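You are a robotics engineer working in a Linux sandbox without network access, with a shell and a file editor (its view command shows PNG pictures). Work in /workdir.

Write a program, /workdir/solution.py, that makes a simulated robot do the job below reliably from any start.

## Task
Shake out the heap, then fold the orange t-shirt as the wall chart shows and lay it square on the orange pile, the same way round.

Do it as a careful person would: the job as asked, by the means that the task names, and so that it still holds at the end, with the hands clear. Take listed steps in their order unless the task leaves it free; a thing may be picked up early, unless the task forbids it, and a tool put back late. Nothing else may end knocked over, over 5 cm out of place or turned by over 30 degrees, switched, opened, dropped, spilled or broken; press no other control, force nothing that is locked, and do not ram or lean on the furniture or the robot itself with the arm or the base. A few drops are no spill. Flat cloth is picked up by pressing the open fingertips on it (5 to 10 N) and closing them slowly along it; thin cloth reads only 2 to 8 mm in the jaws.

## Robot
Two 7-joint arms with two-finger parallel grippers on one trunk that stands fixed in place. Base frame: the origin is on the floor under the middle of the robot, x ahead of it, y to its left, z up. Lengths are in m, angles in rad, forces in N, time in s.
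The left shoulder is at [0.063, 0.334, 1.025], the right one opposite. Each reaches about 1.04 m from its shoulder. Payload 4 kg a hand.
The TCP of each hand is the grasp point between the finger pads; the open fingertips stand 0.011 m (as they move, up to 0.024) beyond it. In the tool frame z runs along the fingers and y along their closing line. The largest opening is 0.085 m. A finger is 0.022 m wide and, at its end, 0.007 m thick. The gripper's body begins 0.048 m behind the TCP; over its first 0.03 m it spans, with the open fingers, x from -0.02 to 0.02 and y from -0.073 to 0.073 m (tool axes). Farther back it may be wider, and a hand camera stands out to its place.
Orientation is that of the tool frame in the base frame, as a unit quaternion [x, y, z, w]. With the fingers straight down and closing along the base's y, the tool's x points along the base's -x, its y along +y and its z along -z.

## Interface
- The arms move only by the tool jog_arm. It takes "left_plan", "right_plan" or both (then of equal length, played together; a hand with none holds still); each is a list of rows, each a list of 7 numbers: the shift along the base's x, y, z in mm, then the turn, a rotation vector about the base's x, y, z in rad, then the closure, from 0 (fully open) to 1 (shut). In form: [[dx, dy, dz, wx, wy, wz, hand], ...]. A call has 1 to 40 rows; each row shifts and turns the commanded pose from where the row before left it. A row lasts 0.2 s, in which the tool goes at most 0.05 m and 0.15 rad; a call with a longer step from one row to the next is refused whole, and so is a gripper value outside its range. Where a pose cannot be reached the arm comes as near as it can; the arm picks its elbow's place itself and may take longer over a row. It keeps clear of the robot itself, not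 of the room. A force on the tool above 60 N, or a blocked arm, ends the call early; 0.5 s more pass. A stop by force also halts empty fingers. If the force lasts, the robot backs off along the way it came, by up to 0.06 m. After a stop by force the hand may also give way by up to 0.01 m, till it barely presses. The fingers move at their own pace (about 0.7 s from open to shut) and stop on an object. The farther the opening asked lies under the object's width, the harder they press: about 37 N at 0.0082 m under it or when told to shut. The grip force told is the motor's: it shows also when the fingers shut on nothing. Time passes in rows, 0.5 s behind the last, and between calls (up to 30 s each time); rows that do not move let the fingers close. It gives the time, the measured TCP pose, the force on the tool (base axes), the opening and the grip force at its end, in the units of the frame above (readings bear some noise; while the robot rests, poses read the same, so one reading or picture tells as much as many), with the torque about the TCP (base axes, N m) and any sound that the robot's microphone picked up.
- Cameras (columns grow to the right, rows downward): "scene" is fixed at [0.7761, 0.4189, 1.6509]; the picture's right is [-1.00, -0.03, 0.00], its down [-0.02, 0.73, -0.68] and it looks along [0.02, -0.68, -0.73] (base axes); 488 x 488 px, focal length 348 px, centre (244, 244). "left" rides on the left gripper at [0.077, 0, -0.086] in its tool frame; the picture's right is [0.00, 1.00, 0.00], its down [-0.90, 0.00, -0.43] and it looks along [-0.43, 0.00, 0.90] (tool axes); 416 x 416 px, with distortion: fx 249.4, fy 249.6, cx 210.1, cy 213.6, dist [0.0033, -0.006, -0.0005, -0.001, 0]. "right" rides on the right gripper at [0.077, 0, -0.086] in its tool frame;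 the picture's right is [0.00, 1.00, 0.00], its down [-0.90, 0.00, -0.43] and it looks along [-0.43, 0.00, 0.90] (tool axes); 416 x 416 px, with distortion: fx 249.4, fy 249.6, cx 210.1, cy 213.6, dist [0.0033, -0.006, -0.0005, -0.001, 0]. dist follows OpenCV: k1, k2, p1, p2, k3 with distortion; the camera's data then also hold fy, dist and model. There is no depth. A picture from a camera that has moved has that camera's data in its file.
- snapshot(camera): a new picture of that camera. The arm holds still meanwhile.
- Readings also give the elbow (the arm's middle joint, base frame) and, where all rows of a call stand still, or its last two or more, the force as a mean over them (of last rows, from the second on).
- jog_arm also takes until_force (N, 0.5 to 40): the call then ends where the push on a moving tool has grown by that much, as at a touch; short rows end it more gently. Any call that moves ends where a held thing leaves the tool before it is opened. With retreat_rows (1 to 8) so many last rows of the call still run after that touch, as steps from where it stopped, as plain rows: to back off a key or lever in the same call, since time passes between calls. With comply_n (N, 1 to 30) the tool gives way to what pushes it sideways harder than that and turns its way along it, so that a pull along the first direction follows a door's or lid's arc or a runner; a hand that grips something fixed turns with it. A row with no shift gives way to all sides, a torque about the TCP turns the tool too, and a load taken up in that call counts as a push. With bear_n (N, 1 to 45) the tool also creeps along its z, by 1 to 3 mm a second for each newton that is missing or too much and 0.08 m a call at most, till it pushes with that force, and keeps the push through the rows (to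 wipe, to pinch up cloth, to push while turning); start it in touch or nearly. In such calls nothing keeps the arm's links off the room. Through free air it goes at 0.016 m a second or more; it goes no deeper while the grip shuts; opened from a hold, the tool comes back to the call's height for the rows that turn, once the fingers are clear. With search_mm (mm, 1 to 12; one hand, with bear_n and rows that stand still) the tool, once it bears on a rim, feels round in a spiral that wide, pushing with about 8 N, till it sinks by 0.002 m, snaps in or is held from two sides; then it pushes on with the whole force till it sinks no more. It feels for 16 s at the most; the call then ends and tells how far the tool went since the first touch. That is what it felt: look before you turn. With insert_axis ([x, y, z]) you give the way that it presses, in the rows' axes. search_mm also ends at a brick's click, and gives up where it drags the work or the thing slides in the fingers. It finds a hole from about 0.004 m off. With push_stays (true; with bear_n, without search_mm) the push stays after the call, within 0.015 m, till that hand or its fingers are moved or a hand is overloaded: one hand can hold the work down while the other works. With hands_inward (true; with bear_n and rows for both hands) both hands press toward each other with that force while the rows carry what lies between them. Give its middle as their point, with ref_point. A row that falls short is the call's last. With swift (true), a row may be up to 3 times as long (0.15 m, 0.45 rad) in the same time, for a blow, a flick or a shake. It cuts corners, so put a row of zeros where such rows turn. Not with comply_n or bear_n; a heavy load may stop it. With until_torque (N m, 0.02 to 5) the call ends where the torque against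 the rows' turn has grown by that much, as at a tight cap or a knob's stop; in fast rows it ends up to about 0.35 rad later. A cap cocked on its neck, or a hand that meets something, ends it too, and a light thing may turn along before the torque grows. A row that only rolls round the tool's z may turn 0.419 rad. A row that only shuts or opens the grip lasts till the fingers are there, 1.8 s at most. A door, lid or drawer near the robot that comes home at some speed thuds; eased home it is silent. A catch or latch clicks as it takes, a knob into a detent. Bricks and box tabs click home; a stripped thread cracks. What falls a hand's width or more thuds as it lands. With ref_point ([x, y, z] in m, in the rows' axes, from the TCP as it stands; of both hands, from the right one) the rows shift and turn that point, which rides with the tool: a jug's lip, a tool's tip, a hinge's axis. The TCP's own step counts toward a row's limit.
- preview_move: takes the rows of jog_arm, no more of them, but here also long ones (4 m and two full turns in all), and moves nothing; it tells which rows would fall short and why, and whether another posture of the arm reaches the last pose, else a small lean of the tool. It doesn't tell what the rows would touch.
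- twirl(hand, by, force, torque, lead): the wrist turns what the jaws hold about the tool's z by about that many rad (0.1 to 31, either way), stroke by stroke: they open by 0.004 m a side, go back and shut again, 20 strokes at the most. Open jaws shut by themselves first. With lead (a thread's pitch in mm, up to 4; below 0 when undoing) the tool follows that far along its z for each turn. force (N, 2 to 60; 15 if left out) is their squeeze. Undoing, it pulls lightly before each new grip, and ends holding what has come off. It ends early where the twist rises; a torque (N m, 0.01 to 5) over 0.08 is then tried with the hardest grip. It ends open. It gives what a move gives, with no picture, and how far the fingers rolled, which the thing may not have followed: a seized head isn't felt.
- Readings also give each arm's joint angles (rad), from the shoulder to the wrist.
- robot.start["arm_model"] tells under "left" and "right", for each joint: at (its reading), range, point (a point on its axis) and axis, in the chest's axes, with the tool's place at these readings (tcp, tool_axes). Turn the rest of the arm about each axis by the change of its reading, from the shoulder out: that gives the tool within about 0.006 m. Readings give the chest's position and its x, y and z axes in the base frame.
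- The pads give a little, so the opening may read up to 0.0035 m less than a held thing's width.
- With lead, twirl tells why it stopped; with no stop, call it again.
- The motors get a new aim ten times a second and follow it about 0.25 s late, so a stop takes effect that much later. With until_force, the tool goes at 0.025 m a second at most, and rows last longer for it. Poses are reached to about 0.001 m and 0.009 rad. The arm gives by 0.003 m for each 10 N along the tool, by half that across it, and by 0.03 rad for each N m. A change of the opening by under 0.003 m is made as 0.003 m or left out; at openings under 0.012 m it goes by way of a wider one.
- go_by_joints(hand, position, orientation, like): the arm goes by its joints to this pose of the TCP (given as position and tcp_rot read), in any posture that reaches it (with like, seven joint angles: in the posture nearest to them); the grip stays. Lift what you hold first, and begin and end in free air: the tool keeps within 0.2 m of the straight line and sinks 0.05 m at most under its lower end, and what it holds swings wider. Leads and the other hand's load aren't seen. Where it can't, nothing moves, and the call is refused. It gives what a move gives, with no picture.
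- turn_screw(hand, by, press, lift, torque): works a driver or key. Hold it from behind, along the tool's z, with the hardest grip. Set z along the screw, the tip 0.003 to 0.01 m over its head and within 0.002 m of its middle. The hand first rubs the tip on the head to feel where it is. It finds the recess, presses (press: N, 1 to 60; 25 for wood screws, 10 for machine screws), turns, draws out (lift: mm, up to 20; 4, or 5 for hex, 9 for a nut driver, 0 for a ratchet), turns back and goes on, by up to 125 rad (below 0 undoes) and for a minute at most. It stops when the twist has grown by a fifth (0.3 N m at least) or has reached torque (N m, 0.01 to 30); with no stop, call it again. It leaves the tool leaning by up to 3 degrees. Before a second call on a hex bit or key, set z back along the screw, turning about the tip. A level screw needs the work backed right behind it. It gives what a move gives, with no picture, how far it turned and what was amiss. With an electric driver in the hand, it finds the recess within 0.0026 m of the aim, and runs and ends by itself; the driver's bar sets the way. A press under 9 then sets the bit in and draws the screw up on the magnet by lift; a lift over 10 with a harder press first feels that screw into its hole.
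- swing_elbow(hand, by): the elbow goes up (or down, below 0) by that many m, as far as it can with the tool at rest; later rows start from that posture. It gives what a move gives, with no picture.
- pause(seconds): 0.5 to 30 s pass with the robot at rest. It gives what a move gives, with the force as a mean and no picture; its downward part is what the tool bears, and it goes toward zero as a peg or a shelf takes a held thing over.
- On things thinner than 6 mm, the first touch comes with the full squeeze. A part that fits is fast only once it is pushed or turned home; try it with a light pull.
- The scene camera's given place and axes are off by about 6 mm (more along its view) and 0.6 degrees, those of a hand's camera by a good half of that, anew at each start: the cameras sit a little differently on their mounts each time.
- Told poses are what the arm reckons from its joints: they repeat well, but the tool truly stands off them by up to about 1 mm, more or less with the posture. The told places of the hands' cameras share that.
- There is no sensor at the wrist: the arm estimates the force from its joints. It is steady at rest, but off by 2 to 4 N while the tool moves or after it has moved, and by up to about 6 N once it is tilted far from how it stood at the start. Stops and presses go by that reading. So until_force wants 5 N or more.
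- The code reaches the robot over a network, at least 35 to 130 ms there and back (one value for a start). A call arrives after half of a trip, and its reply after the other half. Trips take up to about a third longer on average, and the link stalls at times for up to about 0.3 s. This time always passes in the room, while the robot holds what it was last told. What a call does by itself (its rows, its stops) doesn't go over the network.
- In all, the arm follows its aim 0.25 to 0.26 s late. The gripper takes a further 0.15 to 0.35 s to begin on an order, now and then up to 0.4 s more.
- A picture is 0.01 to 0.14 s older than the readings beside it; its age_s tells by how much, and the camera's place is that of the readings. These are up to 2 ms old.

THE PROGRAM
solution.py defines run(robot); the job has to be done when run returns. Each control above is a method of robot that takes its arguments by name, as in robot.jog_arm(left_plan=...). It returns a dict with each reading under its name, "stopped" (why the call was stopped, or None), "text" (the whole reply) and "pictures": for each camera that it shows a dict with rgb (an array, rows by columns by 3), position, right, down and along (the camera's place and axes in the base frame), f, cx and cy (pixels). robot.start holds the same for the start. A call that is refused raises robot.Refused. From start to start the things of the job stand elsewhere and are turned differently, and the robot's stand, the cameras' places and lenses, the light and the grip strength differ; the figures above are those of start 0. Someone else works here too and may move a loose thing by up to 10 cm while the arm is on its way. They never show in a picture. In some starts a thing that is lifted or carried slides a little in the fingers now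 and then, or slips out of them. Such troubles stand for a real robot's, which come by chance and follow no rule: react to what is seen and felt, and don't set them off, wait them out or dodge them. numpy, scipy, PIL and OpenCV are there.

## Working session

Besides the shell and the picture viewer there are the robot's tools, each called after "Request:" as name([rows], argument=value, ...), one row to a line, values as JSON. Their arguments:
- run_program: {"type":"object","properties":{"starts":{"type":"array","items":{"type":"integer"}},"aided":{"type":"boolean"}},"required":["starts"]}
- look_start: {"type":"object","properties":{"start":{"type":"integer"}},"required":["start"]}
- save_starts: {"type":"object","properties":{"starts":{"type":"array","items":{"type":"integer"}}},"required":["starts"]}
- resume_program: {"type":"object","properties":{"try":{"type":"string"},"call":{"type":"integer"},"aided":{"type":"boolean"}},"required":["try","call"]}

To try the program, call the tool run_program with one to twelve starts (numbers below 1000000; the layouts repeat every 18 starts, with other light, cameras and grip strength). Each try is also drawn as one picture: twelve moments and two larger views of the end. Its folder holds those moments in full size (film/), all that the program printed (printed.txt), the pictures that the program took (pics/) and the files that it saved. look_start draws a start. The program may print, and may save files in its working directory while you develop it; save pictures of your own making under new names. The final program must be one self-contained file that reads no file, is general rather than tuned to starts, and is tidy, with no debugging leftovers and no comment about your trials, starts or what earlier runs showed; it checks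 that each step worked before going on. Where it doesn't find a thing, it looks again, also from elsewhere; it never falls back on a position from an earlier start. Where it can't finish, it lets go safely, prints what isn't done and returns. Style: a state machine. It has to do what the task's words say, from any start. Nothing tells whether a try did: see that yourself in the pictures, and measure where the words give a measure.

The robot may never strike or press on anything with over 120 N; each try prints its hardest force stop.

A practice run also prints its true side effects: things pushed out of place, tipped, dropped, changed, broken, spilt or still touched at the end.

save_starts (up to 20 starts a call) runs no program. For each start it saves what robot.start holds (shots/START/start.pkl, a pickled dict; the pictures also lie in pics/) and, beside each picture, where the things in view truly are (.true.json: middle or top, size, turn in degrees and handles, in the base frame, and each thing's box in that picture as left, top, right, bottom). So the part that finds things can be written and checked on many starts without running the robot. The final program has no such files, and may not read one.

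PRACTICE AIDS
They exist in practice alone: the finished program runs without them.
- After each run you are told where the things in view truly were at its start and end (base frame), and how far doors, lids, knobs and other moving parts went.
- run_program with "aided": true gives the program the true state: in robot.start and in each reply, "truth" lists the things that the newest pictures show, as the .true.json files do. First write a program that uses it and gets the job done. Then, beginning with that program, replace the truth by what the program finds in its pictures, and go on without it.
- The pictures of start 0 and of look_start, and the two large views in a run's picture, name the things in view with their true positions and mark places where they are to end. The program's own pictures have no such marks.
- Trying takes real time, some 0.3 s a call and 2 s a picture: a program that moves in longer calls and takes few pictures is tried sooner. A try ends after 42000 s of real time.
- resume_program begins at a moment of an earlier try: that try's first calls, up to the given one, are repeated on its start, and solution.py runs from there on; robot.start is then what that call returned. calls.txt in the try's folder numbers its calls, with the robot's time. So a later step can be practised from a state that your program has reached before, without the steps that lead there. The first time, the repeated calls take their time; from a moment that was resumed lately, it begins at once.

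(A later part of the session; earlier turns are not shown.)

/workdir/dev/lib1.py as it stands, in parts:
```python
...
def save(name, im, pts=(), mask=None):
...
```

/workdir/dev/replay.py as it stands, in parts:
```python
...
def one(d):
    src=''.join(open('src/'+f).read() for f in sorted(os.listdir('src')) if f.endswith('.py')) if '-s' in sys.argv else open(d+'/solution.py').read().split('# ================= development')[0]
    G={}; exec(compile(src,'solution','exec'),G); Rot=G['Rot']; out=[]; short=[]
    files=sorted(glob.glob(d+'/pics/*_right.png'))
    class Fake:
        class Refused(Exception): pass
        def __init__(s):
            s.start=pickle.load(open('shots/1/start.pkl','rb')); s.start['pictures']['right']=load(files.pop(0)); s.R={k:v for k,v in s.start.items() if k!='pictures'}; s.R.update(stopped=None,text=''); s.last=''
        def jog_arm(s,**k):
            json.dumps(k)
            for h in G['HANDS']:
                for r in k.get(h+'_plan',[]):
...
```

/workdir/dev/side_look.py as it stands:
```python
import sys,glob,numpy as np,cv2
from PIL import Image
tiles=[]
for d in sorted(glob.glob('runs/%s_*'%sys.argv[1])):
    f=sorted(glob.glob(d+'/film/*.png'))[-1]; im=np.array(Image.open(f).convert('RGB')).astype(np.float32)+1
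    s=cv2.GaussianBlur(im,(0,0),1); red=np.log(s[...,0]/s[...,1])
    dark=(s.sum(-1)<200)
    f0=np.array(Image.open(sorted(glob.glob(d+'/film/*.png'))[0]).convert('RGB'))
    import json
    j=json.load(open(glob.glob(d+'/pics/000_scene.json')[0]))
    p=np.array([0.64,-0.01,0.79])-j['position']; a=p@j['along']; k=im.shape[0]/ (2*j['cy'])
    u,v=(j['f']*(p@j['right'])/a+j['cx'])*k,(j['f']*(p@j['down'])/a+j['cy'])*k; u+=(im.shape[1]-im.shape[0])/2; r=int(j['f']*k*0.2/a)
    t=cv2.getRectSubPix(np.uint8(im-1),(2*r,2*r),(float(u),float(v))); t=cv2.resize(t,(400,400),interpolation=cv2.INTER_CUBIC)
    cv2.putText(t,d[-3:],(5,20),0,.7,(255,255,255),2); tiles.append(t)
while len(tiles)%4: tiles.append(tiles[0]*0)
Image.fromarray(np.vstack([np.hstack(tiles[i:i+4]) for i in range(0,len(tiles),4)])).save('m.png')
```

```bash
cd /workdir && python3 dev/final_look.py 036 && python3 dev/replay.py 036
```

```text
236 beyond collar/fold/left/right mm [-2 -7 -5 -2] eyes (array([126,  -6]), np.float64(-3.9))
237 beyond collar/fold/left/right mm [-7 -7  4 -2] eyes (array([128,  -1]), np.float64(-0.7))
238 beyond collar/fold/left/right mm [-4 -5  1 -8] eyes (array([133,  -3]), np.float64(0.4))
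239 beyond collar/fold/left/right mm [-20  -5  -9 -11] eyes (array([155,   1]), np.float64(-0.2))
240 beyond collar/fold/left/right mm [-7 -4  7 -6] eyes (array([137,  14]), np.float64(4.3))
241 beyond collar/fold/left/right mm [ 1 -5 -1 -5] eyes (array([122,   4]), np.float64(-4.2))
242 beyond collar/fold/left/right mm [-6 -4  4  2] eyes (array([128,  -8]), np.float64(-1.0))
243 beyond collar/fold/left/right mm [-6 -7 -5  5] eyes (array([137,  -4]), np.float64(2.5))
244 beyond collar/fold/left/right mm [ -3 -10   9  -5] eyes (array([124,  -8]), np.float64(-1.4))
245 beyond collar/fold/left/right mm [-6 -7 -3 -1] eyes (array([131, -12]), np.float64(-2.7))
246 beyond collar/fold/left/right mm [-5 -8  1 -5] eyes (array([135,   3]), np.float64(0.1))
247 beyond collar/fold/left/right mm [-7 -6  0  5] eyes (array([135,  -6]), np.float64(-2.3))
236: SH o sp swap o sp L s s R H T I
  inspect [196] -> None face=F(0.718 -0.007 0.1deg) beyond=-0.001 offset=[-0.005,-0.006] turn=-0.062
  PRINT The shirt lies folded on the pile.
237: SH o sp sp sp L s s R H T I
  inspect [183] -> None face=F(0.741 -0.038 0.3deg) beyond=0.005 offset=[-0.003,-0.002] turn=-0.012
  PRINT The shirt lies folded on the pile.
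238: SH o o SH o o sp swap o sp L s s R H T I
  inspect [271] -> None face=F(0.812 0.025 26.4deg) beyond=-0.001 offset=[-0.001,-0.006] turn=0.005
  PRINT The shirt lies folded on the pile.
239: SH o o sp (119 pictures unused)
  !! picture runs/036_start239/pics/1001_right.png is from elsewhere
240: SH o sp swap o sp L s s R H T I
  inspect [195] -> None face=F(0.723 0.044 20.3deg) beyond=0.007 offset=[0.004,0.012] turn=0.068
  PRINT The shirt lies folded on the pile.
241: SH o o sp swap o sp L s s R H T (3 pictures unused)
  !! picture runs/036_start241/pics/203_right.png is from elsewhere
242: SH o sp swap o sp L s s R SH o o o sp L s s R H T I
  inspect [316] -> None face=F(0.761 -0.080 -12.0deg) beyond=0.005 offset=[-0.004,-0.008] turn=-0.016
  PRINT The shirt lies folded on the pile.
243: SH o o sp swap o sp L s s R H T I
  inspect [221] -> None face=F(0.751 -0.059 -14.5deg) beyond=0.006 offset=[0.006,-0.004] turn=0.041
  PRINT The shirt lies folded on the pile.
244: SH o sp SH o o sp L s s R SH o o sp L s s R H T I
  inspect [311] -> None face=F(0.754 -0.090 -21.4deg) beyond=0.008 offset=[-0.008,-0.009] turn=-0.037
  PRINT The shirt lies folded on the pile.
245: SH o sp swap o sp L s s R H T I
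  inspect [194] -> None face=F(0.807 -0.057 -12.7deg) beyond=0.000 offset=[-0.002,-0.012] turn=-0.047
  PRINT The shirt lies folded on the pile.
246: SH o sp swap o sp L s s R H T I
  inspect [197] -> None face=F(0.786 0.021 17.1deg) beyond=0.002 offset=[0.003,0.002] turn=0.009
  PRINT The shirt lies folded on the pile.
247: SH o o o o sp swap o sp L s s R H T I take_off o o o sp L s s R H T I
  inspect [260] -> take_off face=F(0.769 -0.069 -18.6deg) beyond=0.012 offset=[0.013,-0.003] turn=0.104
  inspect [416] -> None face=F(0.770 -0.096 -27.3deg) beyond=0.004 offset=[0.002,-0.005] turn=-0.048
  PRINT The shirt lies folded on the pile.
```

View /workdir/m.png

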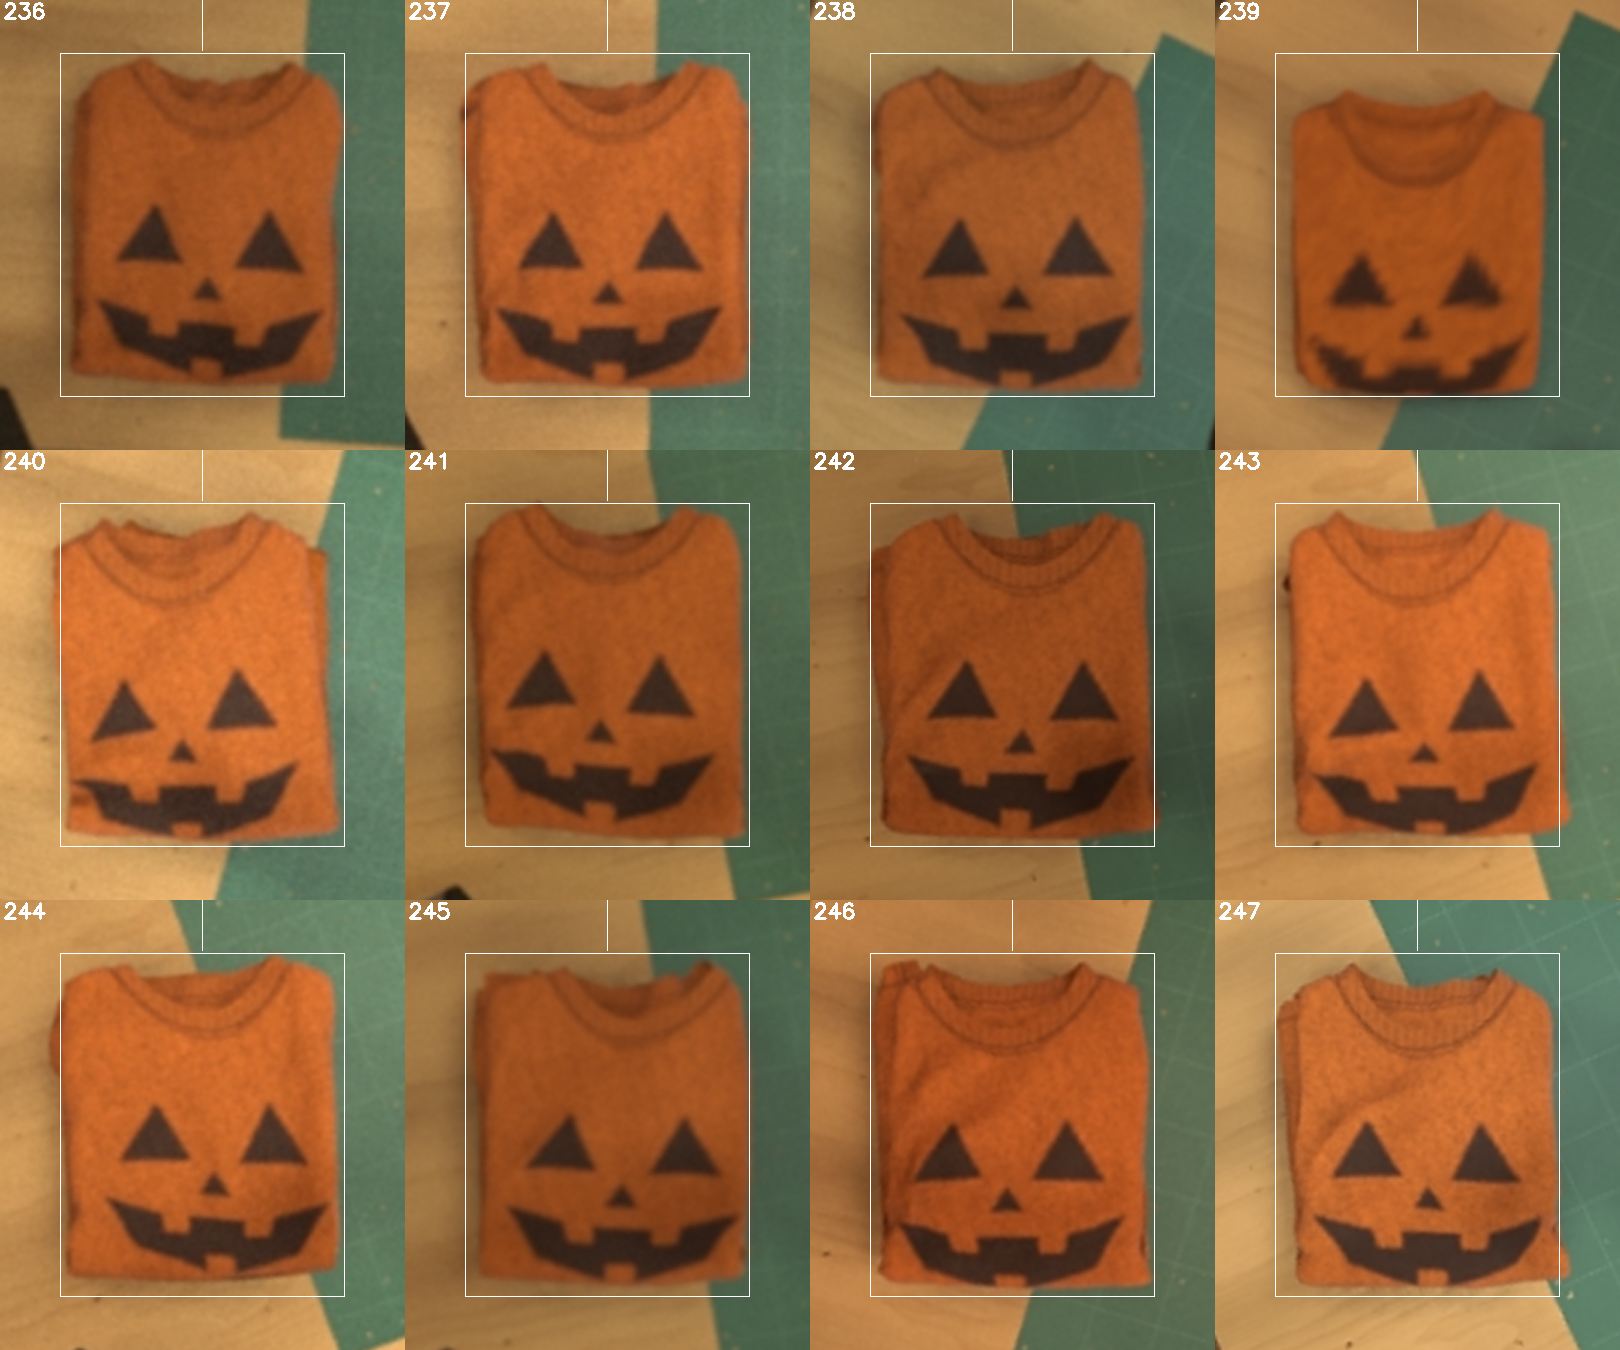

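```bash
cd /workdir && sed -i "s#sorted(glob.glob(d+'/pics/\*_right.png'))#sorted(glob.glob(d+'/pics/*_right.png'),key=lambda f:(len(f),f))#" dev/final_look.py dev/replay.py && python3 dev/final_look.py 036 | grep 239; cp m.png m2.png; python3 dev/replay.py 036 239 -v > tmp/239.txt; head -1 tmp/239.txt; wc -l tmp/239.txt; grep -E "fold_|slide|turn_over|inspect|take_off|swap_sleeves \[" tmp/239.txt | cut -c1-210; ls -l --time-style=full-iso runs/036_*/printed.txt | awk '{print $7,$9}'
```

```text
239 beyond collar/fold/left/right mm [  1 -11  -2  -6] eyes (array([124,  -2]), np.float64(-3.5))
239: SH o o sp swap o SH o sp L s s R H T I take_off o o o SH o o sp L s s R SH o o o swap o sp L s s R H T I take_off o o o SH o o sp L s s R SH o o o o swap o SH o o sp swap o sp L s s R H T I
109 tmp/239.txt
239: SH o o sp swap o SH o sp L s s R H T I take_off o o o SH o o sp L s s R SH o o o swap o sp L s s R H T I take_off o o o SH o o sp L s s R SH o o o o swap o SH o o sp swap o sp L s s R H T I
  swap_sleeves [100] -> open_up beside=[0.461,-0.356] laid=F(0.625 -0.315 107.7deg)
  assess [166] -> fold_left shirt=Cloth(0.128) hem=F(0.785 -0.405 0.8deg) width=0.309 quality=1.000 in_place=True smooth=True
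  fold_left [169] -> slide_over shirt=Cloth(0.129) seen=F(0.785 -0.405 0.8deg) hem=F(0.787 -0.405 0.2deg) _=0.312 quality=1.000 depth=0.315 reach=0.216
  slide_over [181] -> slide_over hem=F(0.786 -0.406 0.6deg) clear=-0.198 goal=F(0.780 -0.285 0.0deg)
  slide_over [191] -> fold_right hem=F(0.780 -0.283 0.7deg) clear=-0.198 goal=F(0.780 -0.285 0.0deg)
  fold_right [191] -> fold_hem depth=0.335 reach=0.237 place=[0.448,-0.514]
  fold_hem [202] -> turn_over shirt=Cloth(0.065) hem=F(0.778 -0.290 -0.2deg) crookedness=0.002 depths=[0.03,0.077,0.124,0.171,0.217,0.264,0.311,0.358] misfit=0.004
  turn_over [217] -> inspect shirt=Cloth(0.032) fold=F(0.579 -0.283 4.2deg) width=0.183 quality=1.000 turned_up=0.199 aim=F(0.764 0.006 23.5deg)
  inspect [232] -> take_off face=F(0.799 0.027 24.5deg) beyond=0.010 offset=[-0.021,-0.0] turn=0.016
  take_off [241] -> open_up cloth=Cloth(0.042) overhang=[] place=[0.63,-0.082]
  assess [379] -> fold_left shirt=Cloth(0.123) hem=F(0.789 -0.380 -1.3deg) width=0.296 quality=0.999 in_place=True smooth=True
  fold_left [382] -> slide_over shirt=Cloth(0.124) seen=F(0.789 -0.380 -1.3deg) hem=F(0.790 -0.380 0.9deg) _=0.300 quality=0.999 depth=0.315 reach=0.192
  slide_over [393] -> slide_over hem=F(0.792 -0.375 3.3deg) clear=-0.198 goal=F(0.780 -0.285 0.0deg)
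  slide_over [402] -> fold_right hem=F(0.778 -0.283 0.5deg) clear=-0.198 goal=F(0.780 -0.285 0.0deg)
  fold_right [402] -> shake_out depth=0.335 reach=0.184
  swap_sleeves [474] -> open_up beside=[0.46,-0.423] laid=F(0.625 -0.315 107.7deg)
  assess [518] -> fold_left shirt=Cloth(0.128) hem=F(0.791 -0.369 -0.2deg) width=0.310 quality=1.000 in_place=True smooth=True
  fold_left [521] -> slide_over shirt=Cloth(0.129) seen=F(0.791 -0.369 -0.2deg) hem=F(0.791 -0.370 1.6deg) _=0.312 quality=1.000 depth=0.335 reach=0.204
  slide_over [531] -> slide_over hem=F(0.792 -0.373 2.8deg) clear=-0.198 goal=F(0.780 -0.285 0.0deg)
  slide_over [540] -> fold_right hem=F(0.778 -0.281 1.0deg) clear=-0.198 goal=F(0.780 -0.285 0.0deg)
  fold_right [540] -> fold_hem depth=0.325 reach=0.233 place=[0.457,-0.51]
  fold_hem [551] -> turn_over shirt=Cloth(0.065) hem=F(0.774 -0.291 -0.3deg) crookedness=0.001 depths=[0.03,0.076,0.123,0.169,0.215,0.261,0.308,0.354] misfit=0.006
  turn_over [564] -> inspect shirt=Cloth(0.030) fold=F(0.564 -0.282 1.9deg) width=0.184 quality=1.000 turned_up=0.210 aim=F(0.763 0.007 23.6deg)
  inspect [578] -> take_off face=F(0.785 0.022 23.9deg) beyond=0.013 offset=[-0.006,0.002] turn=0.004
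  take_off [587] -> open_up cloth=Cloth(0.041) face=F(0.784 0.022 23.7deg) overhang=[] place=[0.629,-0.081]
  assess [721] -> fold_left shirt=Cloth(0.128) hem=F(0.790 -0.372 2.5deg) width=0.312 quality=0.996 in_place=True smooth=True
  fold_left [724] -> slide_over shirt=Cloth(0.128) seen=F(0.790 -0.372 2.5deg) hem=F(0.790 -0.371 3.5deg) _=0.313 quality=1.000 depth=0.335 reach=0.206
  slide_over [735] -> slide_over hem=F(0.792 -0.373 3.6deg) clear=-0.198 goal=F(0.780 -0.285 0.0deg)
  slide_over [744] -> fold_right hem=F(0.780 -0.282 0.8deg) clear=-0.198 goal=F(0.780 -0.285 0.0deg)
  fold_right [744] -> shake_out depth=0.335 reach=0.201
  swap_sleeves [833] -> open_up beside=[0.46,-0.403] laid=F(0.625 -0.315 107.7deg)
  swap_sleeves [909] -> open_up beside=[0.46,-0.37] laid=F(0.625 -0.315 107.7deg)
  assess [954] -> fold_left shirt=Cloth(0.132) hem=F(0.790 -0.372 -0.7deg) width=0.306 quality=1.000 in_place=True smooth=True
  fold_left [957] -> slide_over shirt=Cloth(0.133) seen=F(0.790 -0.372 -0.7deg) hem=F(0.790 -0.372 1.2deg) _=0.310 quality=1.000 depth=0.315 reach=0.234
  slide_over [967] -> slide_over hem=F(0.792 -0.371 1.3deg) clear=-0.198 goal=F(0.780 -0.285 0.0deg)
  slide_over [976] -> fold_right hem=F(0.780 -0.285 0.0deg) clear=-0.198 goal=F(0.780 -0.285 0.0deg)
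  fold_right [976] -> fold_hem depth=0.315 reach=0.235 place=[0.465,-0.51]
  fold_hem [987] -> turn_over shirt=Cloth(0.066) hem=F(0.777 -0.293 -0.7deg) crookedness=0.003 depths=[0.03,0.077,0.123,0.17,0.217,0.263,0.31,0.357] misfit=0.004
  turn_over [001] -> inspect shirt=Cloth(0.030) fold=F(0.567 -0.286 0.3deg) width=0.180 quality=1.000 turned_up=0.210 aim=F(0.763 0.008 24.1deg)
  inspect [014] -> None face=F(0.790 0.011 20.5deg) beyond=0.002 offset=[-0.007,-0.002] turn=-0.064
12:56:04.851160221 runs/036_start236/printed.txt
12:42:28.155121178 runs/036_start237/printed.txt
13:17:51.031597083 runs/036_start238/printed.txt
17:10:23.019889658 runs/036_start239/printed.txt
12:58:17.755414377 runs/036_start240/printed.txt
13:09:30.816177245 runs/036_start241/printed.txt
13:28:10.799252294 runs/036_start242/printed.txt
13:04:39.655794992 runs/036_start243/printed.txt
13:26:07.767246412 runs/036_start244/printed.txt
12:48:25.707138272 runs/036_start245/printed.txt
12:57:31.003164340 runs/036_start246/printed.txt
13:59:24.027341846 runs/036_start247/printed.txt
```

```bash
cd /workdir && python3 dev/side_look.py 036 && python3 - <<'E'
from PIL import Image
a=Image.open('m.png').resize((1200,900)); b=Image.open('m2.png').crop((1215,0,1620,450))
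c=Image.new('RGB',(1605,900)); c.paste(a,(0,0)); c.paste(b,(1200,0)); c.save('m.png')
E
for d in runs/03[34]_*; do grep -A6 "STATE inspect" $d/log.txt | grep -oE "top_z':[0-9.]+" | tail -1; done | cut -d: -f2 | sort | tr '\n' ' '; grep -nE "truth|open\(|pickle|debug|start ?[0-9]" solution.py; md5sum solution.py runs/036_start247/solution.py
```

```text
0.815 0.815 0.816 0.816 0.816 0.817 0.817 0.818 0.818 0.818 0.818 0.818 0.819 0.819 0.819 0.82 0.82 0.82 0.821 0.821 0.822 30cf6c98f9216974f695260e25fd17cc  solution.py
30cf6c98f9216974f695260e25fd17cc  runs/036_start247/solution.py
```

View /workdir/m.png

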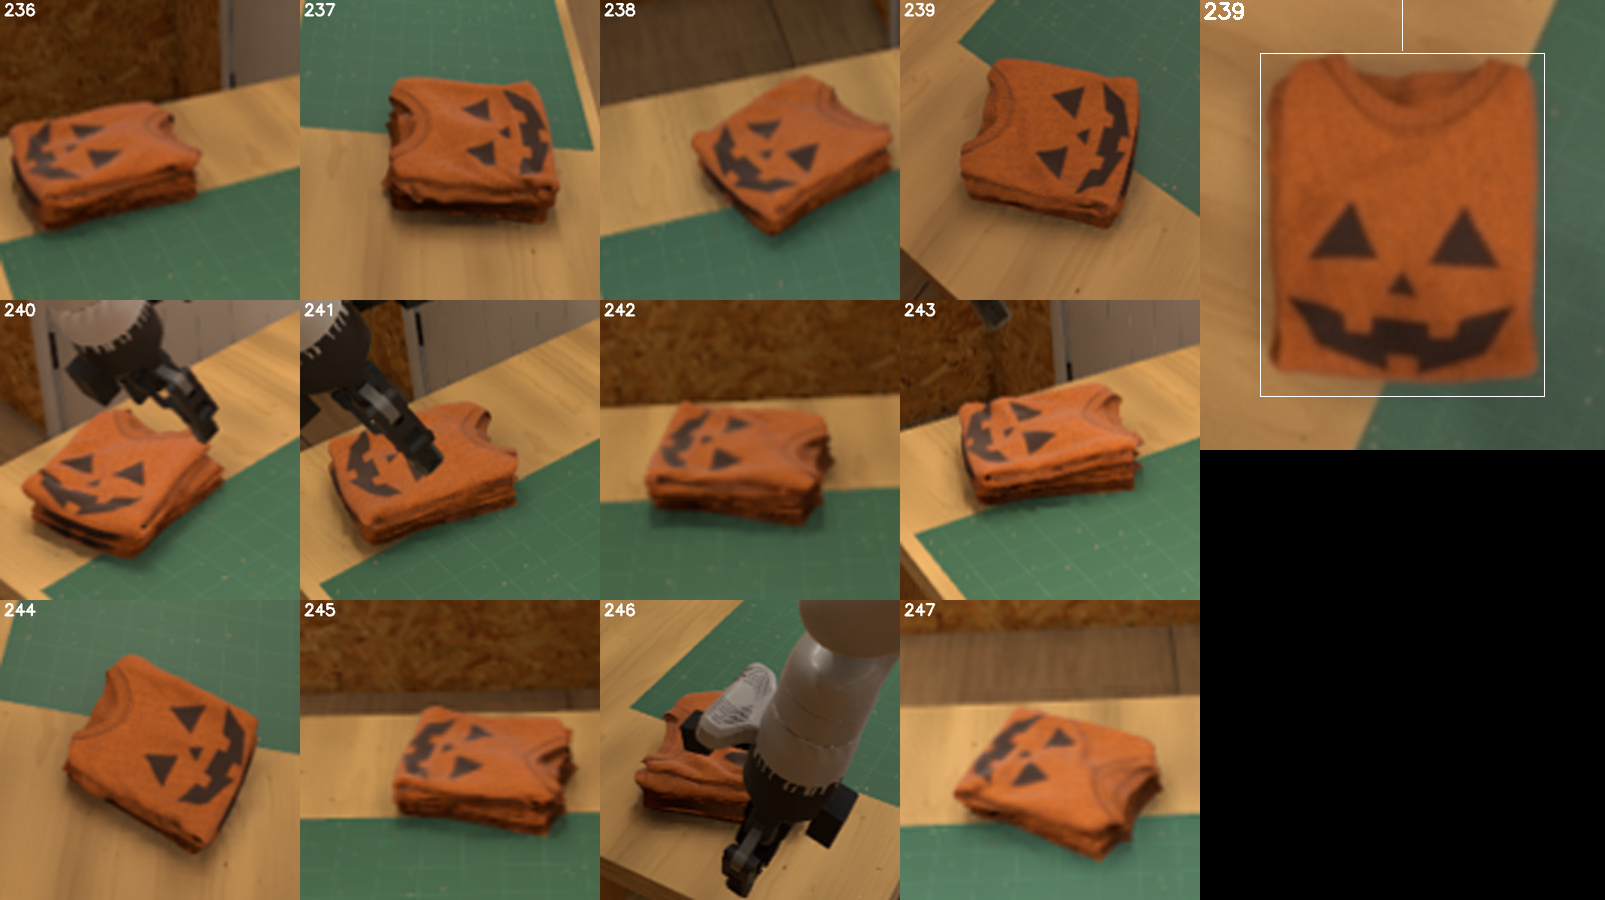

